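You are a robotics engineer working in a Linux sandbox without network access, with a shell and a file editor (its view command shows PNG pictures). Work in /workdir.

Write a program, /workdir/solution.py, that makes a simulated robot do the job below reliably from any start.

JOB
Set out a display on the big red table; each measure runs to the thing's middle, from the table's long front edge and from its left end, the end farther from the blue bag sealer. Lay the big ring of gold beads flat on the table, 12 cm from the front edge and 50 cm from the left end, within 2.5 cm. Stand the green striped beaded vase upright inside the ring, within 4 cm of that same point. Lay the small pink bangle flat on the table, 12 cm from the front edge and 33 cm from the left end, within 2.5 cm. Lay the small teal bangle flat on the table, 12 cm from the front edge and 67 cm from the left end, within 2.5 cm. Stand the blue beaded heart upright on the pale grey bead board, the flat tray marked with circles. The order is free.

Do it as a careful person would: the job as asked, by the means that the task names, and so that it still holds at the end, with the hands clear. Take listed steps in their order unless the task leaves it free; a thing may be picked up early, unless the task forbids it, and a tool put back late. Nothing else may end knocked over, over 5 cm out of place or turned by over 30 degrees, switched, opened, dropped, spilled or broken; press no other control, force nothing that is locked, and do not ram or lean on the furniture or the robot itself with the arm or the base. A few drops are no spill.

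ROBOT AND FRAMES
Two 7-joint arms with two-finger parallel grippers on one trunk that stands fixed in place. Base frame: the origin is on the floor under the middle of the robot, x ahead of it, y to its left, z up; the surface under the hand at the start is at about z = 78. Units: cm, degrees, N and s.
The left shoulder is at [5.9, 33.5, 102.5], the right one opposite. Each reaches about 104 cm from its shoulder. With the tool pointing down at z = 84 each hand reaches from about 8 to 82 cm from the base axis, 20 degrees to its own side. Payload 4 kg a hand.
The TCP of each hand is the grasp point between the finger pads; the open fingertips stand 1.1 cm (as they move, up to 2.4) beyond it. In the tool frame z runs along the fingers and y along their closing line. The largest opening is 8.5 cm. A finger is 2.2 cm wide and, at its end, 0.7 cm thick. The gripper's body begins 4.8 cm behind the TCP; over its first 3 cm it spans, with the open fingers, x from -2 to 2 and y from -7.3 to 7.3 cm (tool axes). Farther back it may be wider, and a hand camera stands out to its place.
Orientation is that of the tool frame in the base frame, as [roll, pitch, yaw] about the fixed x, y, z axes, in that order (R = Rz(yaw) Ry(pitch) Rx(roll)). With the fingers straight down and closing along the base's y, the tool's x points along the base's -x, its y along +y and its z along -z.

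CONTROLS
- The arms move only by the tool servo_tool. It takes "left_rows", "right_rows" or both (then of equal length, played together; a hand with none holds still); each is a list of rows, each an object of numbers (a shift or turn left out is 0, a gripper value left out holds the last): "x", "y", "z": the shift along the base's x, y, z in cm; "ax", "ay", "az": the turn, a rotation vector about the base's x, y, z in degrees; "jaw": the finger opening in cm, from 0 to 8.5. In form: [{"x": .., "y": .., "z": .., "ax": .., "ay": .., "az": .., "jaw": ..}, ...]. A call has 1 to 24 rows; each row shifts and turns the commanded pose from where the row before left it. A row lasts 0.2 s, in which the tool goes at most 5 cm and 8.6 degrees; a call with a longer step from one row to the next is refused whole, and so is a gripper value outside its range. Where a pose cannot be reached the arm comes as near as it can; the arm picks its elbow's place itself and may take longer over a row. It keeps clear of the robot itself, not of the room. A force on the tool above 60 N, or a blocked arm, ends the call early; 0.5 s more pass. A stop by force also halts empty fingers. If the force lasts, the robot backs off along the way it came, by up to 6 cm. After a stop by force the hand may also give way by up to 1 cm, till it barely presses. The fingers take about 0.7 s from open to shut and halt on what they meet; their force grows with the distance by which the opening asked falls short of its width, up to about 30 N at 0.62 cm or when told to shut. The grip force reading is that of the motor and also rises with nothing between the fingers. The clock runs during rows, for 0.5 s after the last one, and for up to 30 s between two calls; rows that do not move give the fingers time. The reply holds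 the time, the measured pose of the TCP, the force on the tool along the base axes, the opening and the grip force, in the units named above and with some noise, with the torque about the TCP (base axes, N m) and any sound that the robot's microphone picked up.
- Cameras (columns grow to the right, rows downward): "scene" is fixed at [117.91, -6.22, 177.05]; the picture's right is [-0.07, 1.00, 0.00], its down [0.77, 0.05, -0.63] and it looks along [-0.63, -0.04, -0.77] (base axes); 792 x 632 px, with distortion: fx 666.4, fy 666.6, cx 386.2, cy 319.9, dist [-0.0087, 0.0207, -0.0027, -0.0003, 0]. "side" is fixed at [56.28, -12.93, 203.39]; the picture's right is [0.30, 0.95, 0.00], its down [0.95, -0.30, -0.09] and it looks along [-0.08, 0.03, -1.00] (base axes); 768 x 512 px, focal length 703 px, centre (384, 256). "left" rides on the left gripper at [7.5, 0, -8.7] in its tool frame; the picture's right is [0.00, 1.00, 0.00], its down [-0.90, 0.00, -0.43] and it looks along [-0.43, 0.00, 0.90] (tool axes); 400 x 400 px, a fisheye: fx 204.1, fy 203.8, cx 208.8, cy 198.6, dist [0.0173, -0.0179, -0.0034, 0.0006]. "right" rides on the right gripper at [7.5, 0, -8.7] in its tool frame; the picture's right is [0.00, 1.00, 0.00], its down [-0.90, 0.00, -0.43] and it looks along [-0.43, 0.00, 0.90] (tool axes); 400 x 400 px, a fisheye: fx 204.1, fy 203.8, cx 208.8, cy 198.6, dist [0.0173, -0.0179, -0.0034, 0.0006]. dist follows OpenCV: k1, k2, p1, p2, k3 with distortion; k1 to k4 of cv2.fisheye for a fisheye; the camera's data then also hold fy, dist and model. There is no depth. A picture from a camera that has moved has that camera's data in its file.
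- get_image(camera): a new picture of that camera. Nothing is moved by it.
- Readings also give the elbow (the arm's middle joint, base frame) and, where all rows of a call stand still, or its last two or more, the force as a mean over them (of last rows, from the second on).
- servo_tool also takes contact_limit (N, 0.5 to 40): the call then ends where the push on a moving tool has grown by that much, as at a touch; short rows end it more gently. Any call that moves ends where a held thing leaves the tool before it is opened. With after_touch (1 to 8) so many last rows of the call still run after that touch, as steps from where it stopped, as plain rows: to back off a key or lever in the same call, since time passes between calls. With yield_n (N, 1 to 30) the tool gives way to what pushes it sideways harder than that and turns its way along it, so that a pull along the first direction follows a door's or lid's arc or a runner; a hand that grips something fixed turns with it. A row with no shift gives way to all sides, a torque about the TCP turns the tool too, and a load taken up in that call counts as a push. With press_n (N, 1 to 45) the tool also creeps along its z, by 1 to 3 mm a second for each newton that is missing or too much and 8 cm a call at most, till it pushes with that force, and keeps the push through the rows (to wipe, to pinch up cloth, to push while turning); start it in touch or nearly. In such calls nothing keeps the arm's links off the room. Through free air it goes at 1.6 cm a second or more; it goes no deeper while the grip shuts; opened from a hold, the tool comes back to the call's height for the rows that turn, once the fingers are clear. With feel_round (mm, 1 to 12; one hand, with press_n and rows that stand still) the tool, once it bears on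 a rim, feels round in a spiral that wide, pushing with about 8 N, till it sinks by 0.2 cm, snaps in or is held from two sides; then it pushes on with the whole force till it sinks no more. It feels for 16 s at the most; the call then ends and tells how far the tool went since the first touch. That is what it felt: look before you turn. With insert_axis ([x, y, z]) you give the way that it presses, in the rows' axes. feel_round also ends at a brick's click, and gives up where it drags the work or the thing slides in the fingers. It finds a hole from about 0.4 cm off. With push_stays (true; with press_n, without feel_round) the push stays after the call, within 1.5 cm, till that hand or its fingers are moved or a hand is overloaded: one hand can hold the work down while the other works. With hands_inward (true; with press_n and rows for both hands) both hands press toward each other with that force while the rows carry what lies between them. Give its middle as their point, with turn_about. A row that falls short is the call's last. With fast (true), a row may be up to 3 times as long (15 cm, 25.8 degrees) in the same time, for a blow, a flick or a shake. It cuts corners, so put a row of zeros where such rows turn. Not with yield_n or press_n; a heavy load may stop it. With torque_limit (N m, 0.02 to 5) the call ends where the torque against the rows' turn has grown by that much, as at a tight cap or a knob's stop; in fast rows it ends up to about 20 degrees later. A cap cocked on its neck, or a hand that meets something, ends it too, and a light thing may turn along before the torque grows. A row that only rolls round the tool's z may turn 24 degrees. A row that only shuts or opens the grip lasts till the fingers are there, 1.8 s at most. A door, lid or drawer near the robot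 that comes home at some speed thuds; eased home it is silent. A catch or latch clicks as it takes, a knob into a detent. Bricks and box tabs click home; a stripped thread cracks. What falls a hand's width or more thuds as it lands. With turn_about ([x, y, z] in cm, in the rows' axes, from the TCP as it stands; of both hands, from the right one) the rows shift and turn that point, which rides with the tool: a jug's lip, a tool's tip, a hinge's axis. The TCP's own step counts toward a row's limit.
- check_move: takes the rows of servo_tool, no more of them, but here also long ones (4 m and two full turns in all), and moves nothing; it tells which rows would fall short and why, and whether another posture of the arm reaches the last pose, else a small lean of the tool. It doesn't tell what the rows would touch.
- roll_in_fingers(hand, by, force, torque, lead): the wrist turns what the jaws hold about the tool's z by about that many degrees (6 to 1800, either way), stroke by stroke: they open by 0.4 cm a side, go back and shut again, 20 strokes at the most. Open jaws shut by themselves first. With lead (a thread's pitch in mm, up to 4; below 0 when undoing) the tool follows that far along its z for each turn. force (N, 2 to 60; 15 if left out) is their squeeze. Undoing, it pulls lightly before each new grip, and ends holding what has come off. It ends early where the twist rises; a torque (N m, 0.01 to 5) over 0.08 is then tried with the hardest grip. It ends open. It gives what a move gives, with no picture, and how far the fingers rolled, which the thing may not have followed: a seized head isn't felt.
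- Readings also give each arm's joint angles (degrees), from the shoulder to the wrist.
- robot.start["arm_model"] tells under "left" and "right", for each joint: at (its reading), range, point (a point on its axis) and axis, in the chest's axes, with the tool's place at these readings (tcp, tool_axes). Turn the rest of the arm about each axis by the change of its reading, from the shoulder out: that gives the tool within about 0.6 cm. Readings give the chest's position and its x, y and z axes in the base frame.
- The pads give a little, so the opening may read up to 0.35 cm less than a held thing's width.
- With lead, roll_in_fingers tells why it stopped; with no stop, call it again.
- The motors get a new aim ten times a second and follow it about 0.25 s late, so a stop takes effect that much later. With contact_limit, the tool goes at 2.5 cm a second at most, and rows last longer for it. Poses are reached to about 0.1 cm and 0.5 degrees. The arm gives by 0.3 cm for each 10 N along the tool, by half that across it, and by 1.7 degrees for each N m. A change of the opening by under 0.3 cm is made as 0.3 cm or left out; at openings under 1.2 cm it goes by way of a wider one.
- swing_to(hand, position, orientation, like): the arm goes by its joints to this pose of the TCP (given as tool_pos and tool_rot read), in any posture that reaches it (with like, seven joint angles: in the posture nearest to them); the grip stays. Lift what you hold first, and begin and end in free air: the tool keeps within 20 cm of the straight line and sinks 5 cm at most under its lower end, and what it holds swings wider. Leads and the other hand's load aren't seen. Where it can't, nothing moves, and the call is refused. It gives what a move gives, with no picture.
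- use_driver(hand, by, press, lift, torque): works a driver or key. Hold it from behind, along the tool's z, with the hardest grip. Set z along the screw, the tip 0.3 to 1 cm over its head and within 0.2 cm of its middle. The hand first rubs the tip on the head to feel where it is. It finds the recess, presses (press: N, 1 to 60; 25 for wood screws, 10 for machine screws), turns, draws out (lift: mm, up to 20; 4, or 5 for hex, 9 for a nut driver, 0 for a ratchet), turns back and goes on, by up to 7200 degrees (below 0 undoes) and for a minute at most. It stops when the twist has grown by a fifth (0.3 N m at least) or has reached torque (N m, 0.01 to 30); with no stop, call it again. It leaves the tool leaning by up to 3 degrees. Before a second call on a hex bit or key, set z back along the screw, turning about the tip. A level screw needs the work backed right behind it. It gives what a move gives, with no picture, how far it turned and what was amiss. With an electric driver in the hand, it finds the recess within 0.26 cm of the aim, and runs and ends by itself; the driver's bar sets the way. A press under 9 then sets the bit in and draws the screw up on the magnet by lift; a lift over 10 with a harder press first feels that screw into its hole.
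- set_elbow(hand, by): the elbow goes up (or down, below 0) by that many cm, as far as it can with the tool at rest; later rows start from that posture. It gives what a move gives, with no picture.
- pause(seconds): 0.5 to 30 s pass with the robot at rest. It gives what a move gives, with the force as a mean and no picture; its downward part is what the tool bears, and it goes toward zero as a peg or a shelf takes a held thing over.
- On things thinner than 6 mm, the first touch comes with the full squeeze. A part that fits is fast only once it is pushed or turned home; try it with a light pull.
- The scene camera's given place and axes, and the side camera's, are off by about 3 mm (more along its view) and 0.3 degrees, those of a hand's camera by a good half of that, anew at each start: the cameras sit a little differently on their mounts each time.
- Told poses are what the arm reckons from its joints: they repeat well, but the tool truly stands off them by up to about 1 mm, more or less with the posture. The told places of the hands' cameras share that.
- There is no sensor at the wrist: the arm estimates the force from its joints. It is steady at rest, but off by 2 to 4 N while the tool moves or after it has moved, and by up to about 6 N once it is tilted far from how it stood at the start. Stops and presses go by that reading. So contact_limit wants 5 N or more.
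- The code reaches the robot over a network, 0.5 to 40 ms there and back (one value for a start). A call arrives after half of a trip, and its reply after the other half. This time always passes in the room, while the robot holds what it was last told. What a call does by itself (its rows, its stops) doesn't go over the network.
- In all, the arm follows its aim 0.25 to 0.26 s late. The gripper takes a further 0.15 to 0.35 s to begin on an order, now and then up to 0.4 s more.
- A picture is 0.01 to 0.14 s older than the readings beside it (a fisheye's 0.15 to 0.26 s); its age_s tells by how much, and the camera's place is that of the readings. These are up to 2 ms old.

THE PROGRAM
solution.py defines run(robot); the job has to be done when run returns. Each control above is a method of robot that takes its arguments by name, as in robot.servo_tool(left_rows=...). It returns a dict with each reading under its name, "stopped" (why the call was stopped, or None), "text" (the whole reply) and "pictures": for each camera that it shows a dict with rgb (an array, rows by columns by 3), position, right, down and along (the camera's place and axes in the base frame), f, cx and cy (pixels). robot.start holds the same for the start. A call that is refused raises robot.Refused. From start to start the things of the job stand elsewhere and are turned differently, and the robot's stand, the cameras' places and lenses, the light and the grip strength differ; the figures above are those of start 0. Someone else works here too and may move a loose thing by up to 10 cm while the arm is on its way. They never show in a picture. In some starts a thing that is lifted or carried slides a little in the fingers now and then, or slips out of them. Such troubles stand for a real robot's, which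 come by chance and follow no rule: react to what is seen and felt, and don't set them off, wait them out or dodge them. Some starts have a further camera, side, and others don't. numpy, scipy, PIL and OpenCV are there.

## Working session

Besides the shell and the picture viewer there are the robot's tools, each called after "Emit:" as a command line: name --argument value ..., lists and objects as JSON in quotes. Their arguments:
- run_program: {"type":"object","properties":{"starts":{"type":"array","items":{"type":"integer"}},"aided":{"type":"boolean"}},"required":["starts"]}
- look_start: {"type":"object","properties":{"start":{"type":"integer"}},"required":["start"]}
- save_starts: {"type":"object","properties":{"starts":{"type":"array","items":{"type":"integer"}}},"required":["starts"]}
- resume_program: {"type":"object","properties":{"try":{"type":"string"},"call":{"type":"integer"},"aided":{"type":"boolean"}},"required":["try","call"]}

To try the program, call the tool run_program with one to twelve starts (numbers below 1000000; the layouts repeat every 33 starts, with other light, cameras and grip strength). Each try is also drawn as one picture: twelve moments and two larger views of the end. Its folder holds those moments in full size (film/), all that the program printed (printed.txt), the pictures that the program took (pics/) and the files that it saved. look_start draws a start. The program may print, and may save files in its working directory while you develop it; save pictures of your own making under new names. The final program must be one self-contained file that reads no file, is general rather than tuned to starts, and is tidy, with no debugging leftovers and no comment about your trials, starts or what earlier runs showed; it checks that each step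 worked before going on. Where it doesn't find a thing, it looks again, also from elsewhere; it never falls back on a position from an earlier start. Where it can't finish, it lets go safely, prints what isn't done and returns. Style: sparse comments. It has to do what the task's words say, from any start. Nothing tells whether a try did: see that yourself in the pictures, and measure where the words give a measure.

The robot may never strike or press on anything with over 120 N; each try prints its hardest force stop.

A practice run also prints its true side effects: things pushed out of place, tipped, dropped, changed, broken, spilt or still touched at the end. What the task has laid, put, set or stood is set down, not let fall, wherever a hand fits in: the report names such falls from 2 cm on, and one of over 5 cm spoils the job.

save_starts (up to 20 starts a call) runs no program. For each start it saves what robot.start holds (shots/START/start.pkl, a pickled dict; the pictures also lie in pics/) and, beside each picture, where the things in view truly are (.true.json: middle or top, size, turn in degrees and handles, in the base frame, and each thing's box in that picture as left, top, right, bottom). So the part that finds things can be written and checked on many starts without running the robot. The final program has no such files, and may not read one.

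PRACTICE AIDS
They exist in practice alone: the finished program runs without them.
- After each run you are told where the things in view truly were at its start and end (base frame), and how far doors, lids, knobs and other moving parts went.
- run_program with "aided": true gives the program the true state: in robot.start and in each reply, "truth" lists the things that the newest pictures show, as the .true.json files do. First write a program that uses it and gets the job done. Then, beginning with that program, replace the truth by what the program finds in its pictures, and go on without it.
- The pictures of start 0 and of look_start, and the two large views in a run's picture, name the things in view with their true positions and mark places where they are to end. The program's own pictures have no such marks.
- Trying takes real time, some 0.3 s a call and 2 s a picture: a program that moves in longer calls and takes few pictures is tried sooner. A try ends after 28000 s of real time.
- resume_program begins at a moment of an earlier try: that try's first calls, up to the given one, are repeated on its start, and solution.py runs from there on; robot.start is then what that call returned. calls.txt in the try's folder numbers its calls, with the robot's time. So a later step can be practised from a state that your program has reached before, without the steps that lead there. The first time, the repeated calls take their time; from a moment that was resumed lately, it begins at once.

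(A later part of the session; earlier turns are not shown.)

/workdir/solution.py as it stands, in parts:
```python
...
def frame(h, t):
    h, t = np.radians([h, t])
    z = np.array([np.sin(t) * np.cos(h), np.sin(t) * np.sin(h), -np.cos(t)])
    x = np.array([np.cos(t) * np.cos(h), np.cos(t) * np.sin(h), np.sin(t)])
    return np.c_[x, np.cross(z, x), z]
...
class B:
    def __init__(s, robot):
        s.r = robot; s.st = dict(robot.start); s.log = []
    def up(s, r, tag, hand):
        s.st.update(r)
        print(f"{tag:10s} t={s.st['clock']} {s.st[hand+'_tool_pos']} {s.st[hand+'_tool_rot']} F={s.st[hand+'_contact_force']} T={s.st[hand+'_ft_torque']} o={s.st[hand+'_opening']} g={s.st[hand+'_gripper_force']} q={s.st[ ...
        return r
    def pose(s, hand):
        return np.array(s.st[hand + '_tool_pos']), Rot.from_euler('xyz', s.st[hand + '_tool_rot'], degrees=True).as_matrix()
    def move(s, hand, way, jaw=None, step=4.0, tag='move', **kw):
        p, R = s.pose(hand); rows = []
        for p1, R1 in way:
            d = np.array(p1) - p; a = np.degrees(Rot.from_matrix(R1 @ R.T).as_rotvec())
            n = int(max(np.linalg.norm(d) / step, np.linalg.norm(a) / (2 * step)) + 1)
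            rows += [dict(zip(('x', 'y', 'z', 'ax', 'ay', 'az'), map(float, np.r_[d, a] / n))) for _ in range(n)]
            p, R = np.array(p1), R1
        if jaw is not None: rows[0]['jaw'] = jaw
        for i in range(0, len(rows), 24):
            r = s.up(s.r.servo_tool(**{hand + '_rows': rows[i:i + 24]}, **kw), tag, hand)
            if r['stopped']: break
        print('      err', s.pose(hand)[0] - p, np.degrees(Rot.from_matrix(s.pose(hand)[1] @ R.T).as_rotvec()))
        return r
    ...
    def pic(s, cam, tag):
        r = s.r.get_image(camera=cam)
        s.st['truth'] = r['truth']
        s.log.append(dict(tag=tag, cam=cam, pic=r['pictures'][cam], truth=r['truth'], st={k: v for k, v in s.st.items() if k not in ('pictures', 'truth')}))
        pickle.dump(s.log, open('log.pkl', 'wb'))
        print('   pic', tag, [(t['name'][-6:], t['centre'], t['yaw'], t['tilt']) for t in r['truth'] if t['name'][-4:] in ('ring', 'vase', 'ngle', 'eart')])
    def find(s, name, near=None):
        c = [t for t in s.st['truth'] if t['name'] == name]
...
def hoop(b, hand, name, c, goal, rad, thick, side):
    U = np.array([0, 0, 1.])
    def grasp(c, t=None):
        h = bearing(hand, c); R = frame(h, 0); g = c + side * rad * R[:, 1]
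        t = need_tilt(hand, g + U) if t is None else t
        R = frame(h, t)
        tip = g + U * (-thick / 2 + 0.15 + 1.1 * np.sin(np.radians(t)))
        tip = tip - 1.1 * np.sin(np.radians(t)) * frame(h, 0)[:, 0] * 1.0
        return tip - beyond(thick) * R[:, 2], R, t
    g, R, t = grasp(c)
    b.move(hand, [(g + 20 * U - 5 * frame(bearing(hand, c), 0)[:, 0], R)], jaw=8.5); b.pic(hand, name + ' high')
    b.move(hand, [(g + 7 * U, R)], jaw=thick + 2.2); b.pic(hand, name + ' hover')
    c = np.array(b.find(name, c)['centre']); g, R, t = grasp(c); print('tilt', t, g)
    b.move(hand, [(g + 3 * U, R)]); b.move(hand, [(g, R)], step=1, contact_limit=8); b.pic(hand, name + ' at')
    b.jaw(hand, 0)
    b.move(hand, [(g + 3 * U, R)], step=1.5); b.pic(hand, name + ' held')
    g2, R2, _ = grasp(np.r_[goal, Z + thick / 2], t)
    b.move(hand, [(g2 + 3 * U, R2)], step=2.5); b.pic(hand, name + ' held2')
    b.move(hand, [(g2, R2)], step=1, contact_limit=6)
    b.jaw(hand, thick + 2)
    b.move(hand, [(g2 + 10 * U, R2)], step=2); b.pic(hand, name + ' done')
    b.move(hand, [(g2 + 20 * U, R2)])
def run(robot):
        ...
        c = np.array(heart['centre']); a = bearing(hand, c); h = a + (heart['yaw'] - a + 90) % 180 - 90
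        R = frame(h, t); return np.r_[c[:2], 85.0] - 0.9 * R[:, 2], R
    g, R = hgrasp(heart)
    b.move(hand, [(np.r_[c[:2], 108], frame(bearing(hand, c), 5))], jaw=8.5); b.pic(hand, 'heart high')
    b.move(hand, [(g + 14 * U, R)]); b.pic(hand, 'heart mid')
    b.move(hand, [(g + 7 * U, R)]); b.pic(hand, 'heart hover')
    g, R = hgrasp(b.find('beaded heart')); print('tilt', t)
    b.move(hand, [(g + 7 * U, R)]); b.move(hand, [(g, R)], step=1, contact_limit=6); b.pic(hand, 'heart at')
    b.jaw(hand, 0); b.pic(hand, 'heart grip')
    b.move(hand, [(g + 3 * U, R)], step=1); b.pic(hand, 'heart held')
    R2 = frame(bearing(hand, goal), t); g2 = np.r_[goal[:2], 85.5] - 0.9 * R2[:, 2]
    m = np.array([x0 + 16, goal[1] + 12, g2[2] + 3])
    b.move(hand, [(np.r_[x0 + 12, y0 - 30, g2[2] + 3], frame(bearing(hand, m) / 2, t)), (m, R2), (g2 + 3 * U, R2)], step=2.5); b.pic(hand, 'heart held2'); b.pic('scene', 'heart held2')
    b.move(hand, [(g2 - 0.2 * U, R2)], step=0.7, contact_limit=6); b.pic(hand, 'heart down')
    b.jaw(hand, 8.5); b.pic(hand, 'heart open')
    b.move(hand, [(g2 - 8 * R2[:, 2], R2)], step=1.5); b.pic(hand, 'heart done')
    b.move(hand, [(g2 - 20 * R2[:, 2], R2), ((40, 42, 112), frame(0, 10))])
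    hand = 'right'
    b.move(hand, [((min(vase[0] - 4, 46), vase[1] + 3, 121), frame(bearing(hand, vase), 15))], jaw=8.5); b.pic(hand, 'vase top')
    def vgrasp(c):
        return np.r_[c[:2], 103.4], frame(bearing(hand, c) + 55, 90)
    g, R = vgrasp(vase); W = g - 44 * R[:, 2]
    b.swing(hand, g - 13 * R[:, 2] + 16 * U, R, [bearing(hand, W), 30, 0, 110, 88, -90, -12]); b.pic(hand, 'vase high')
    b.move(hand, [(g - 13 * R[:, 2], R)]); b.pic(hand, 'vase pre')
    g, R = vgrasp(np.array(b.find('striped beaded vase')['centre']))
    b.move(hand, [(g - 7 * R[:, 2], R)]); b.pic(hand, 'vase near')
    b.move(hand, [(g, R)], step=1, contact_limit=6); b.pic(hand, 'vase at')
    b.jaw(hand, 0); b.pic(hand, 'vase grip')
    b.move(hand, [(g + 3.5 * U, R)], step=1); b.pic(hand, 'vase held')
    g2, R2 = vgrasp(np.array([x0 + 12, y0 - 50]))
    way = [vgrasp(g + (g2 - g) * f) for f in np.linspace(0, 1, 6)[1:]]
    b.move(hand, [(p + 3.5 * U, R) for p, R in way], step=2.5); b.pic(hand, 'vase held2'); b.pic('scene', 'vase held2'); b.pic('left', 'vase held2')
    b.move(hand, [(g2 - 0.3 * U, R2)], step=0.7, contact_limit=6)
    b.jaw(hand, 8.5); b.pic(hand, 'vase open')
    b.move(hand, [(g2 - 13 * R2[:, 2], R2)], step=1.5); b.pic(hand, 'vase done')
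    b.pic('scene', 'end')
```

View /workdir/runs/004_start3/film.png

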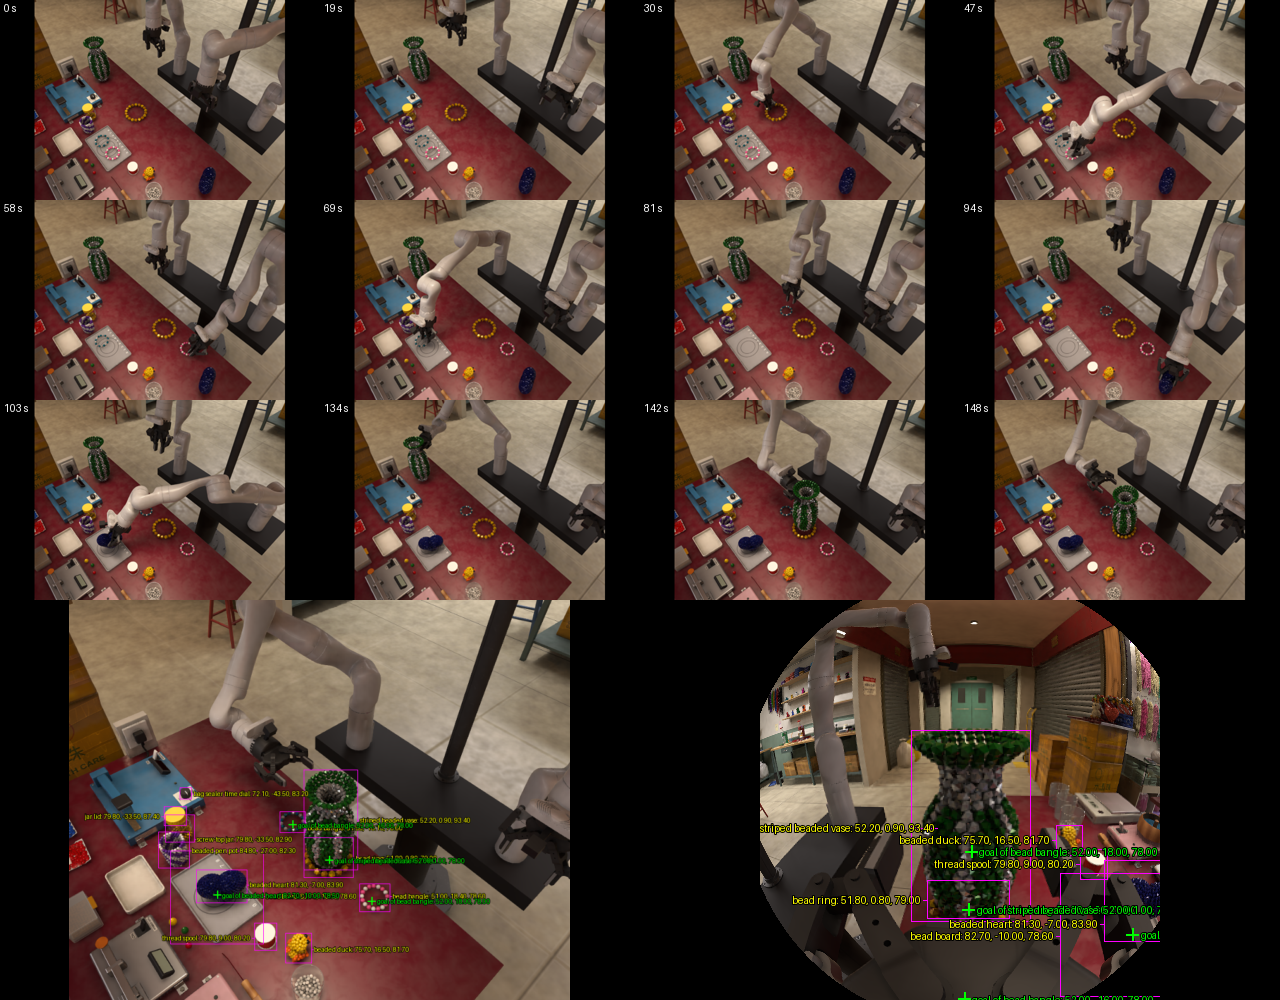

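View /workdir/v/a.png

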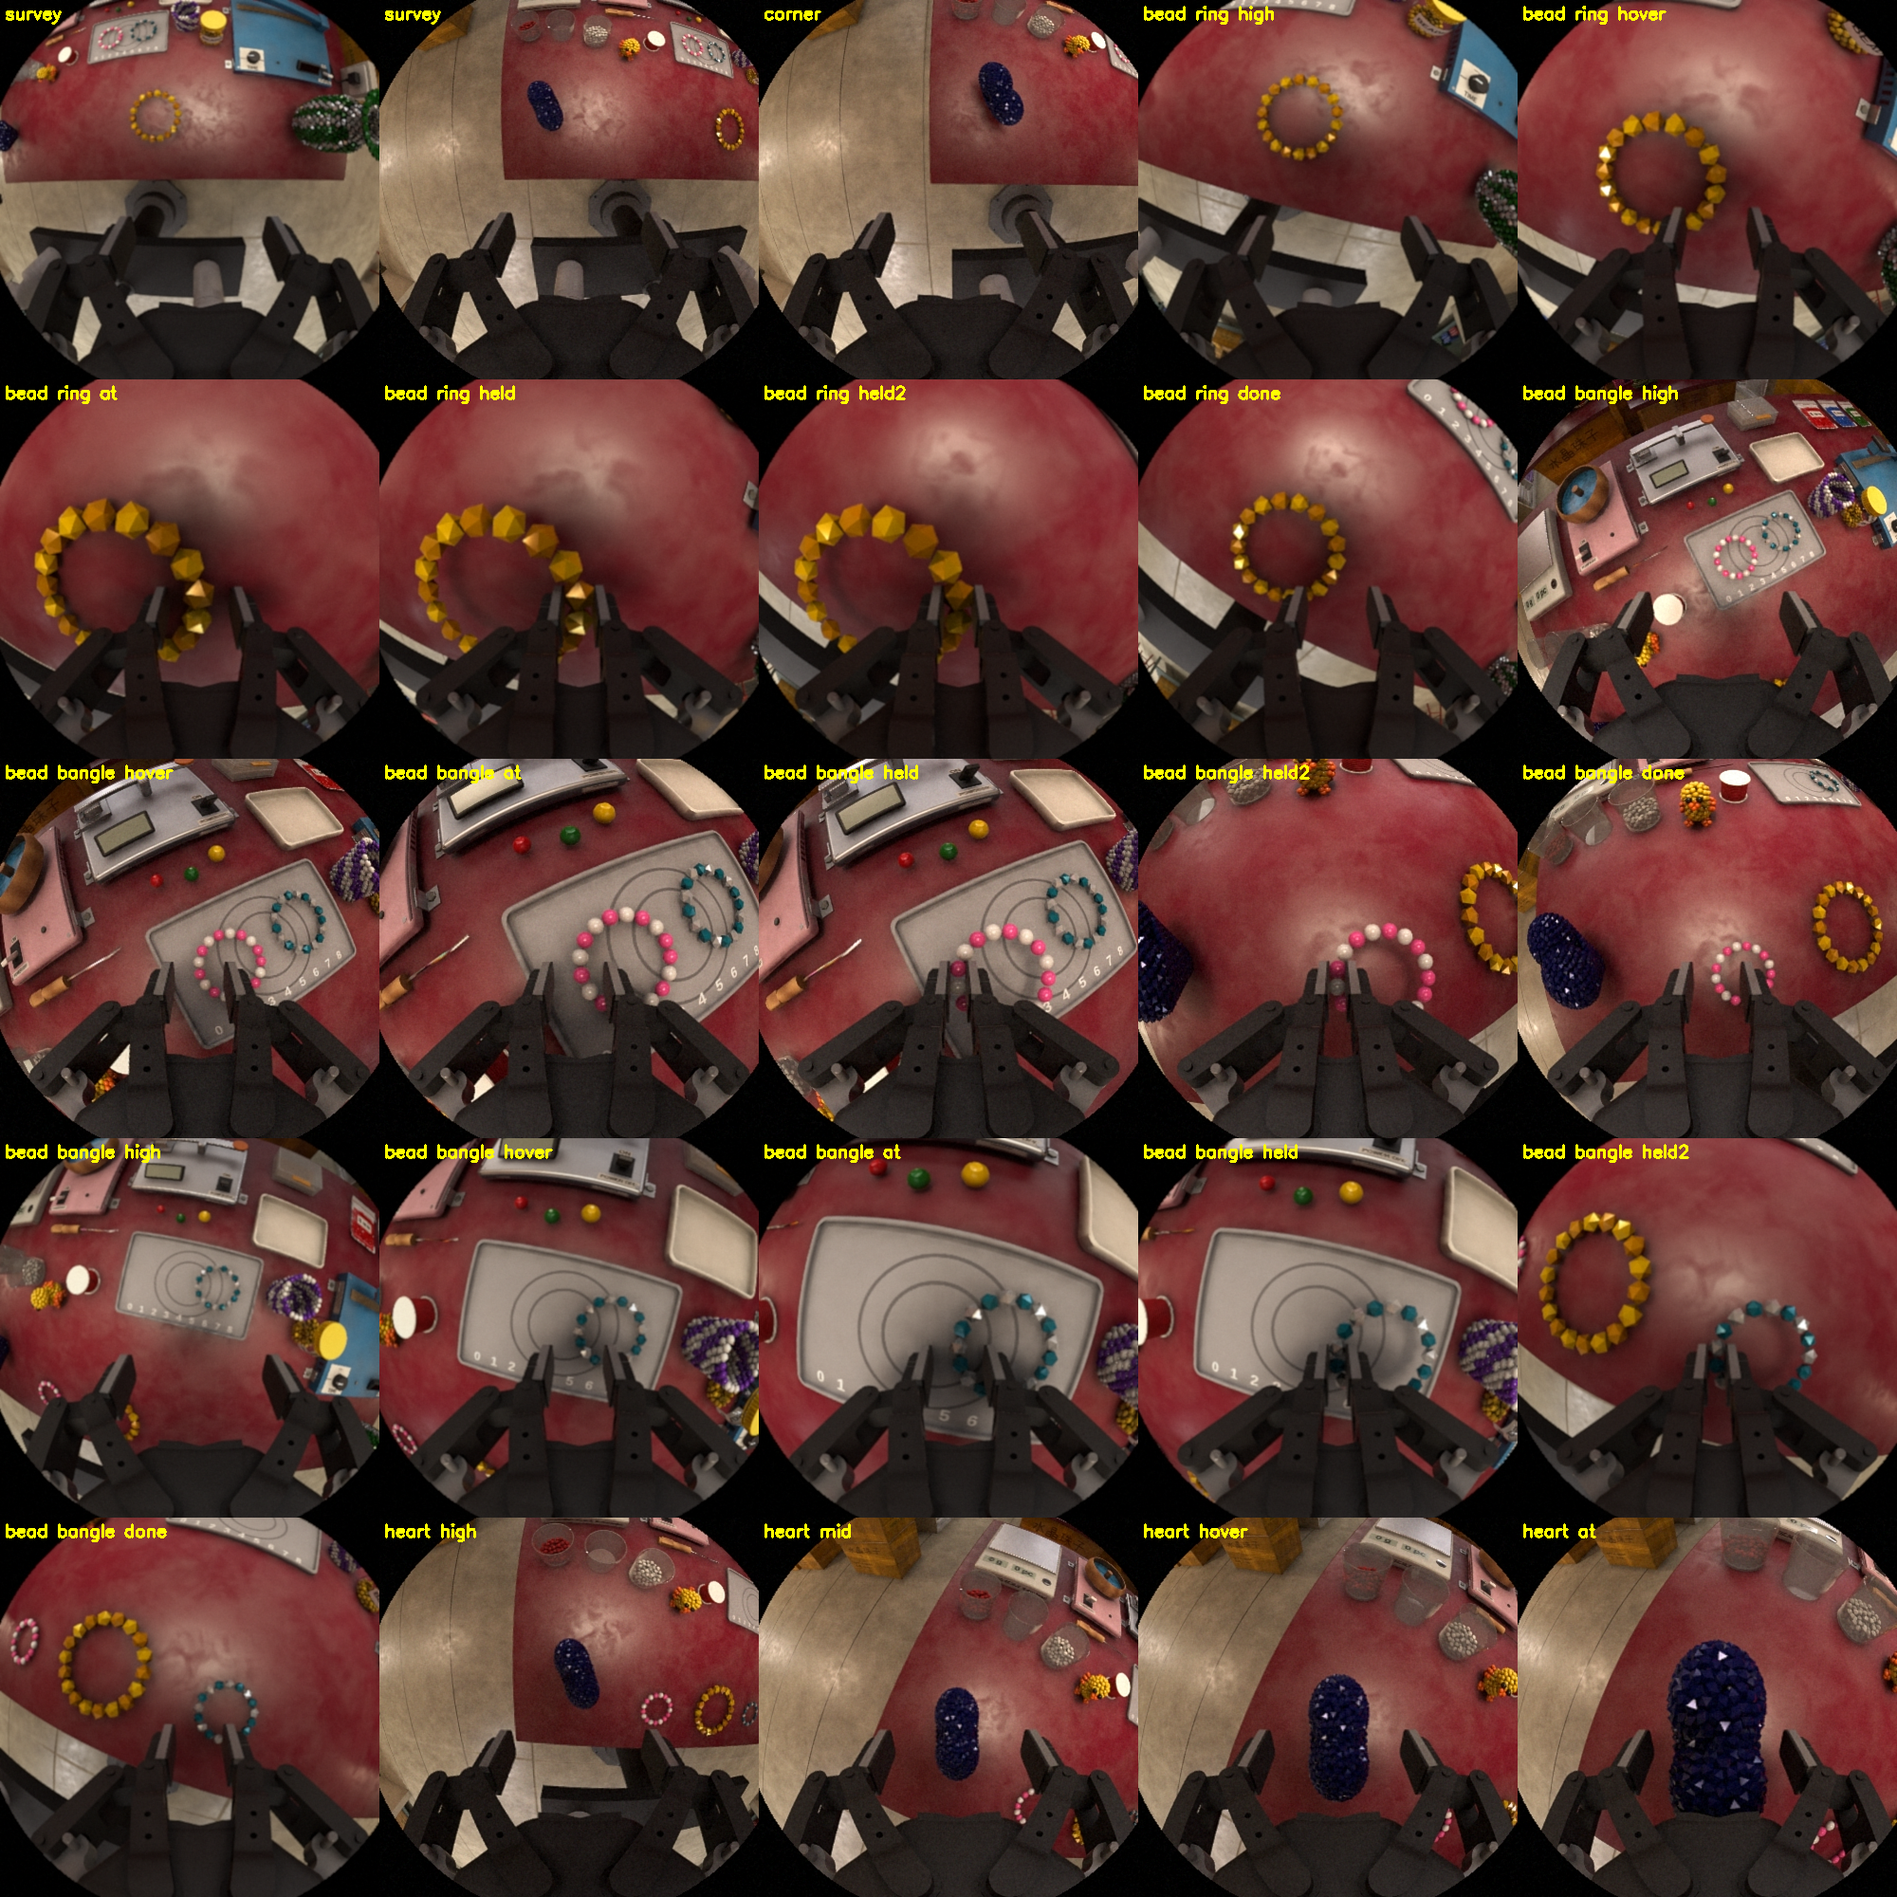

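View /workdir/v/b.png

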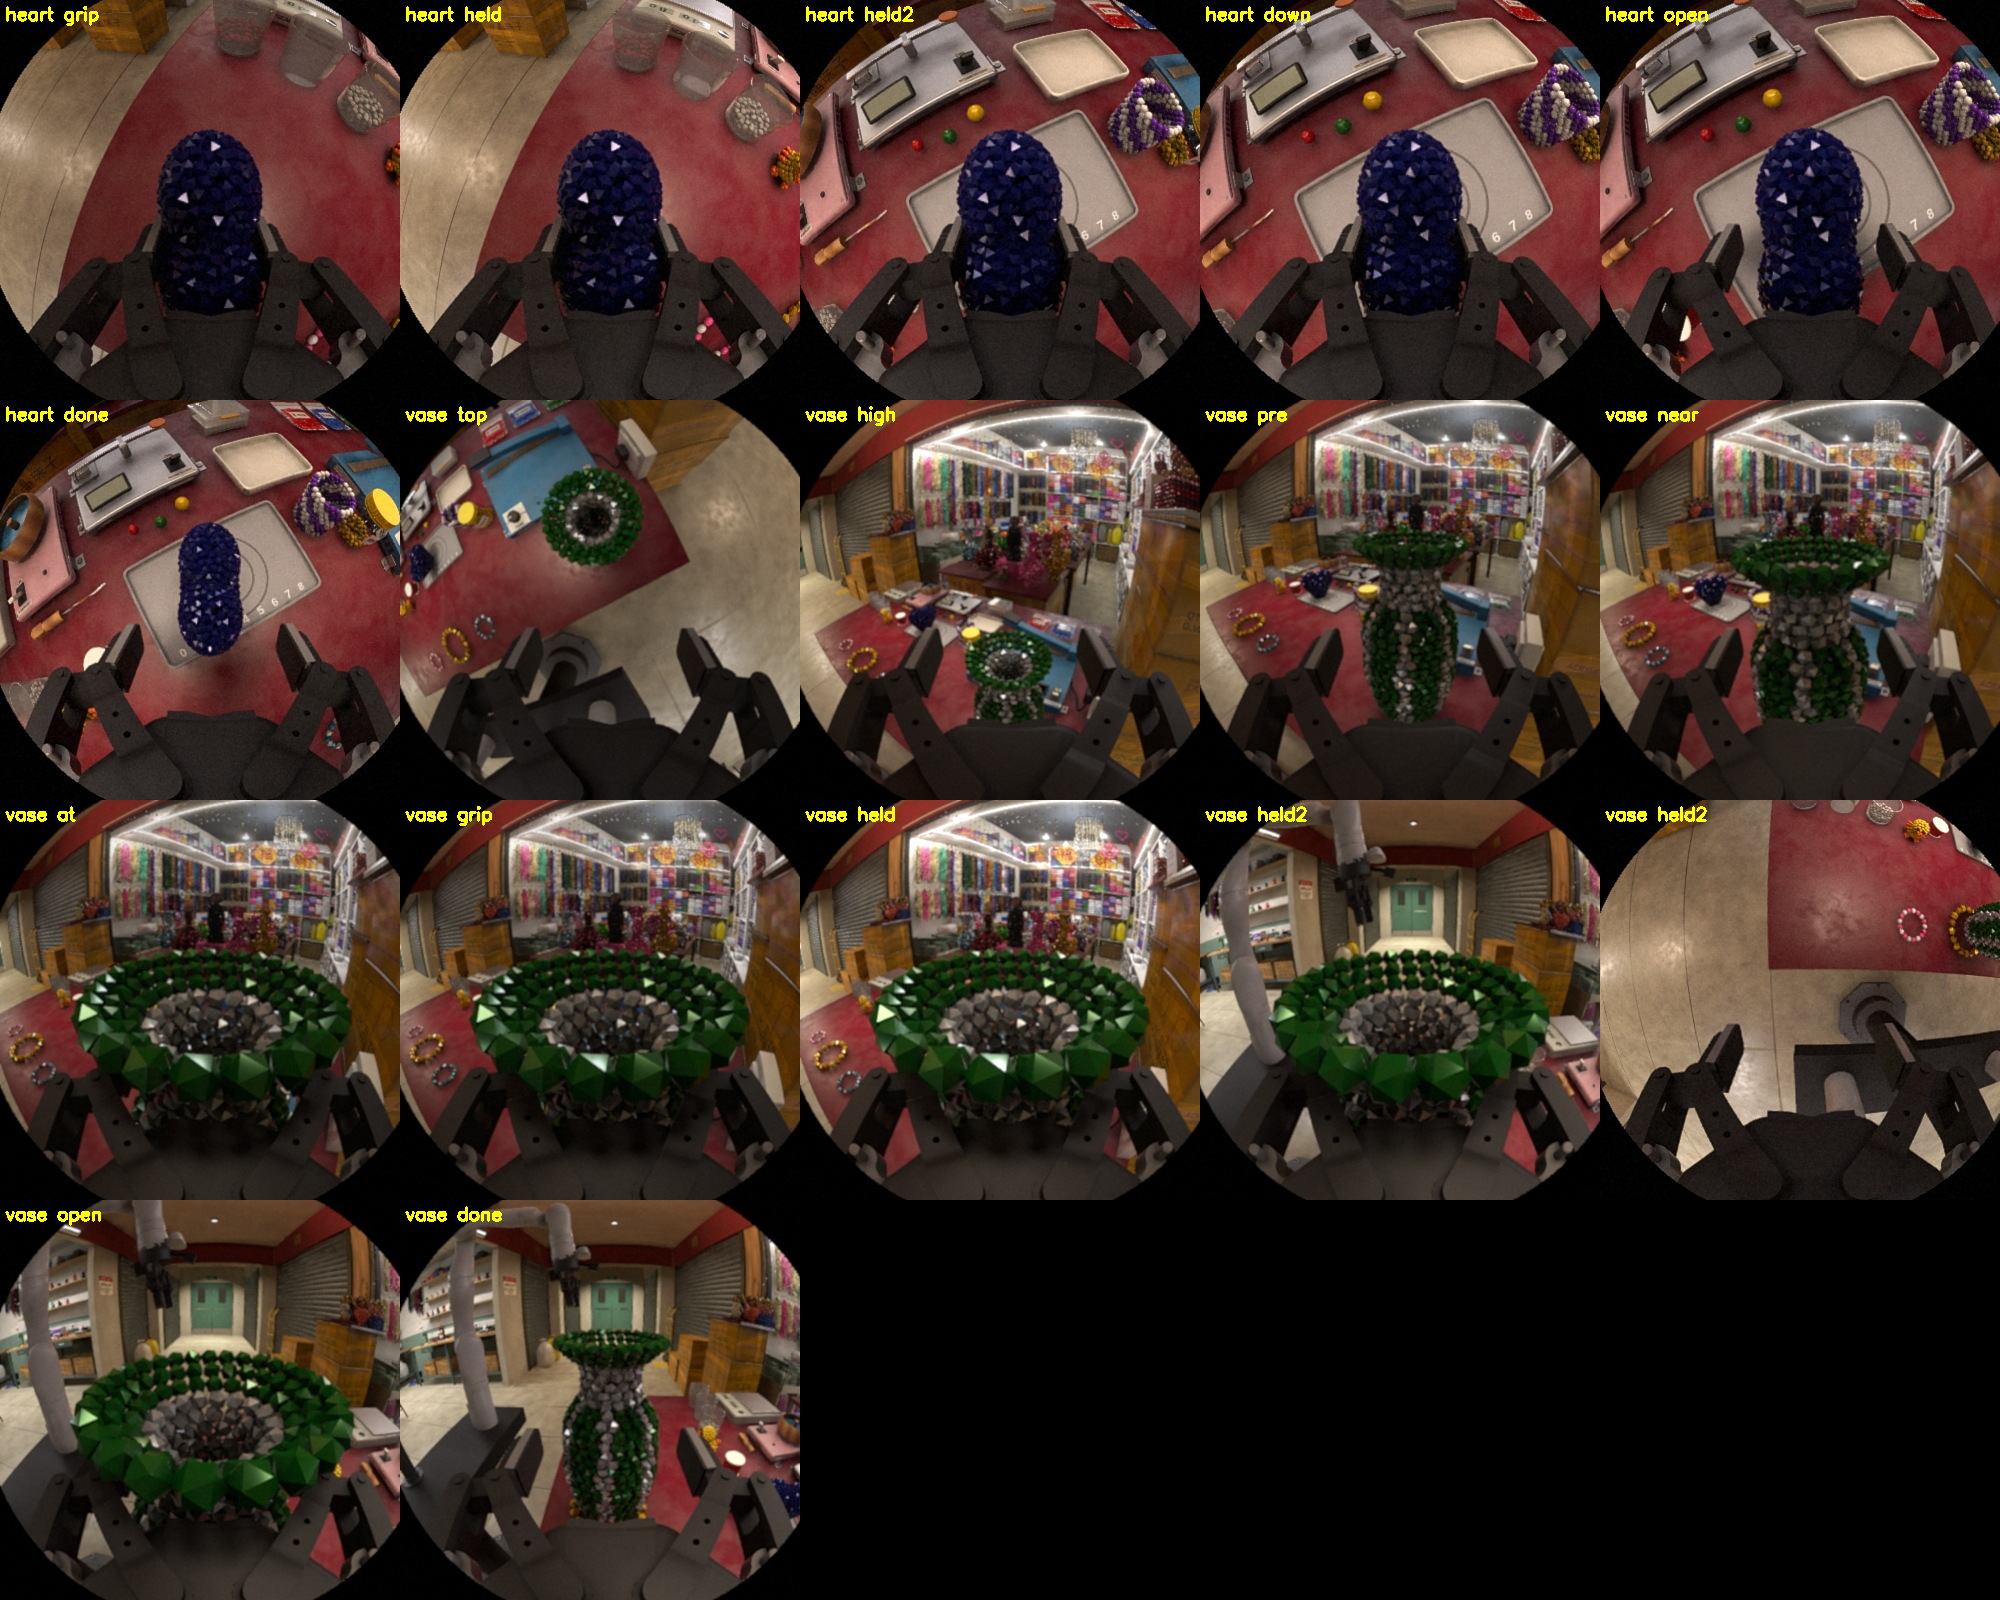

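```bash
cd /workdir; python3 - <<'E'
s=open('solution.py').read()
s=s.replace("tip = tip - 1.1 * np.sin(np.radians(t)) * frame(h, 0)[:, 0] * 1.0","tip = tip + 0.7 * min(1, t / 25) * frame(h, 0)[:, 0]")
s=s.replace("        s.st.update(r)\n","        s.st.update(r); s.calls.append((tag, hand, {k: v for k, v in s.st.items() if k not in ('pictures', 'arm_model')})); pickle.dump(s.calls, open('calls.pkl', 'wb'))\n")
s=s.replace("s.log = []","s.log = []; s.calls = []")
s=s.replace("        print('   pic', tag, [(t['name'][-6:], t['centre'], t['yaw'], t['tilt']) for t in r['truth'] if t['name'][-4:] in ('ring', 'vase', 'ngle', 'eart')])\n","        print('   pic', tag)\n")
s=s.replace("s.st['truth'] = r['truth']","s.st['truth'] = r['truth']")
s=s.replace("        print(f\"{tag:10s}","        s.out(f\"{tag:10s}").replace("print('      err'","s.out('      err'").replace("print('   pic'","s.out('   pic'").replace("print('tilt'","b.out('tilt'")
s=s.replace("    def pose(s, hand):","    def out(s, *a):\n        with open('out.txt', 'a') as f: print(*a, file=f)\n    def pose(s, hand):")
s=s.replace("b.pic(hand, 'heart grip')","pass").replace("; b.pic(hand, 'vase grip')","").replace("; b.pic(hand, 'heart open')","").replace("; b.pic(hand, 'vase open')","")
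open('solution.py','w').write(s)
E
```

```text
(no output)
```

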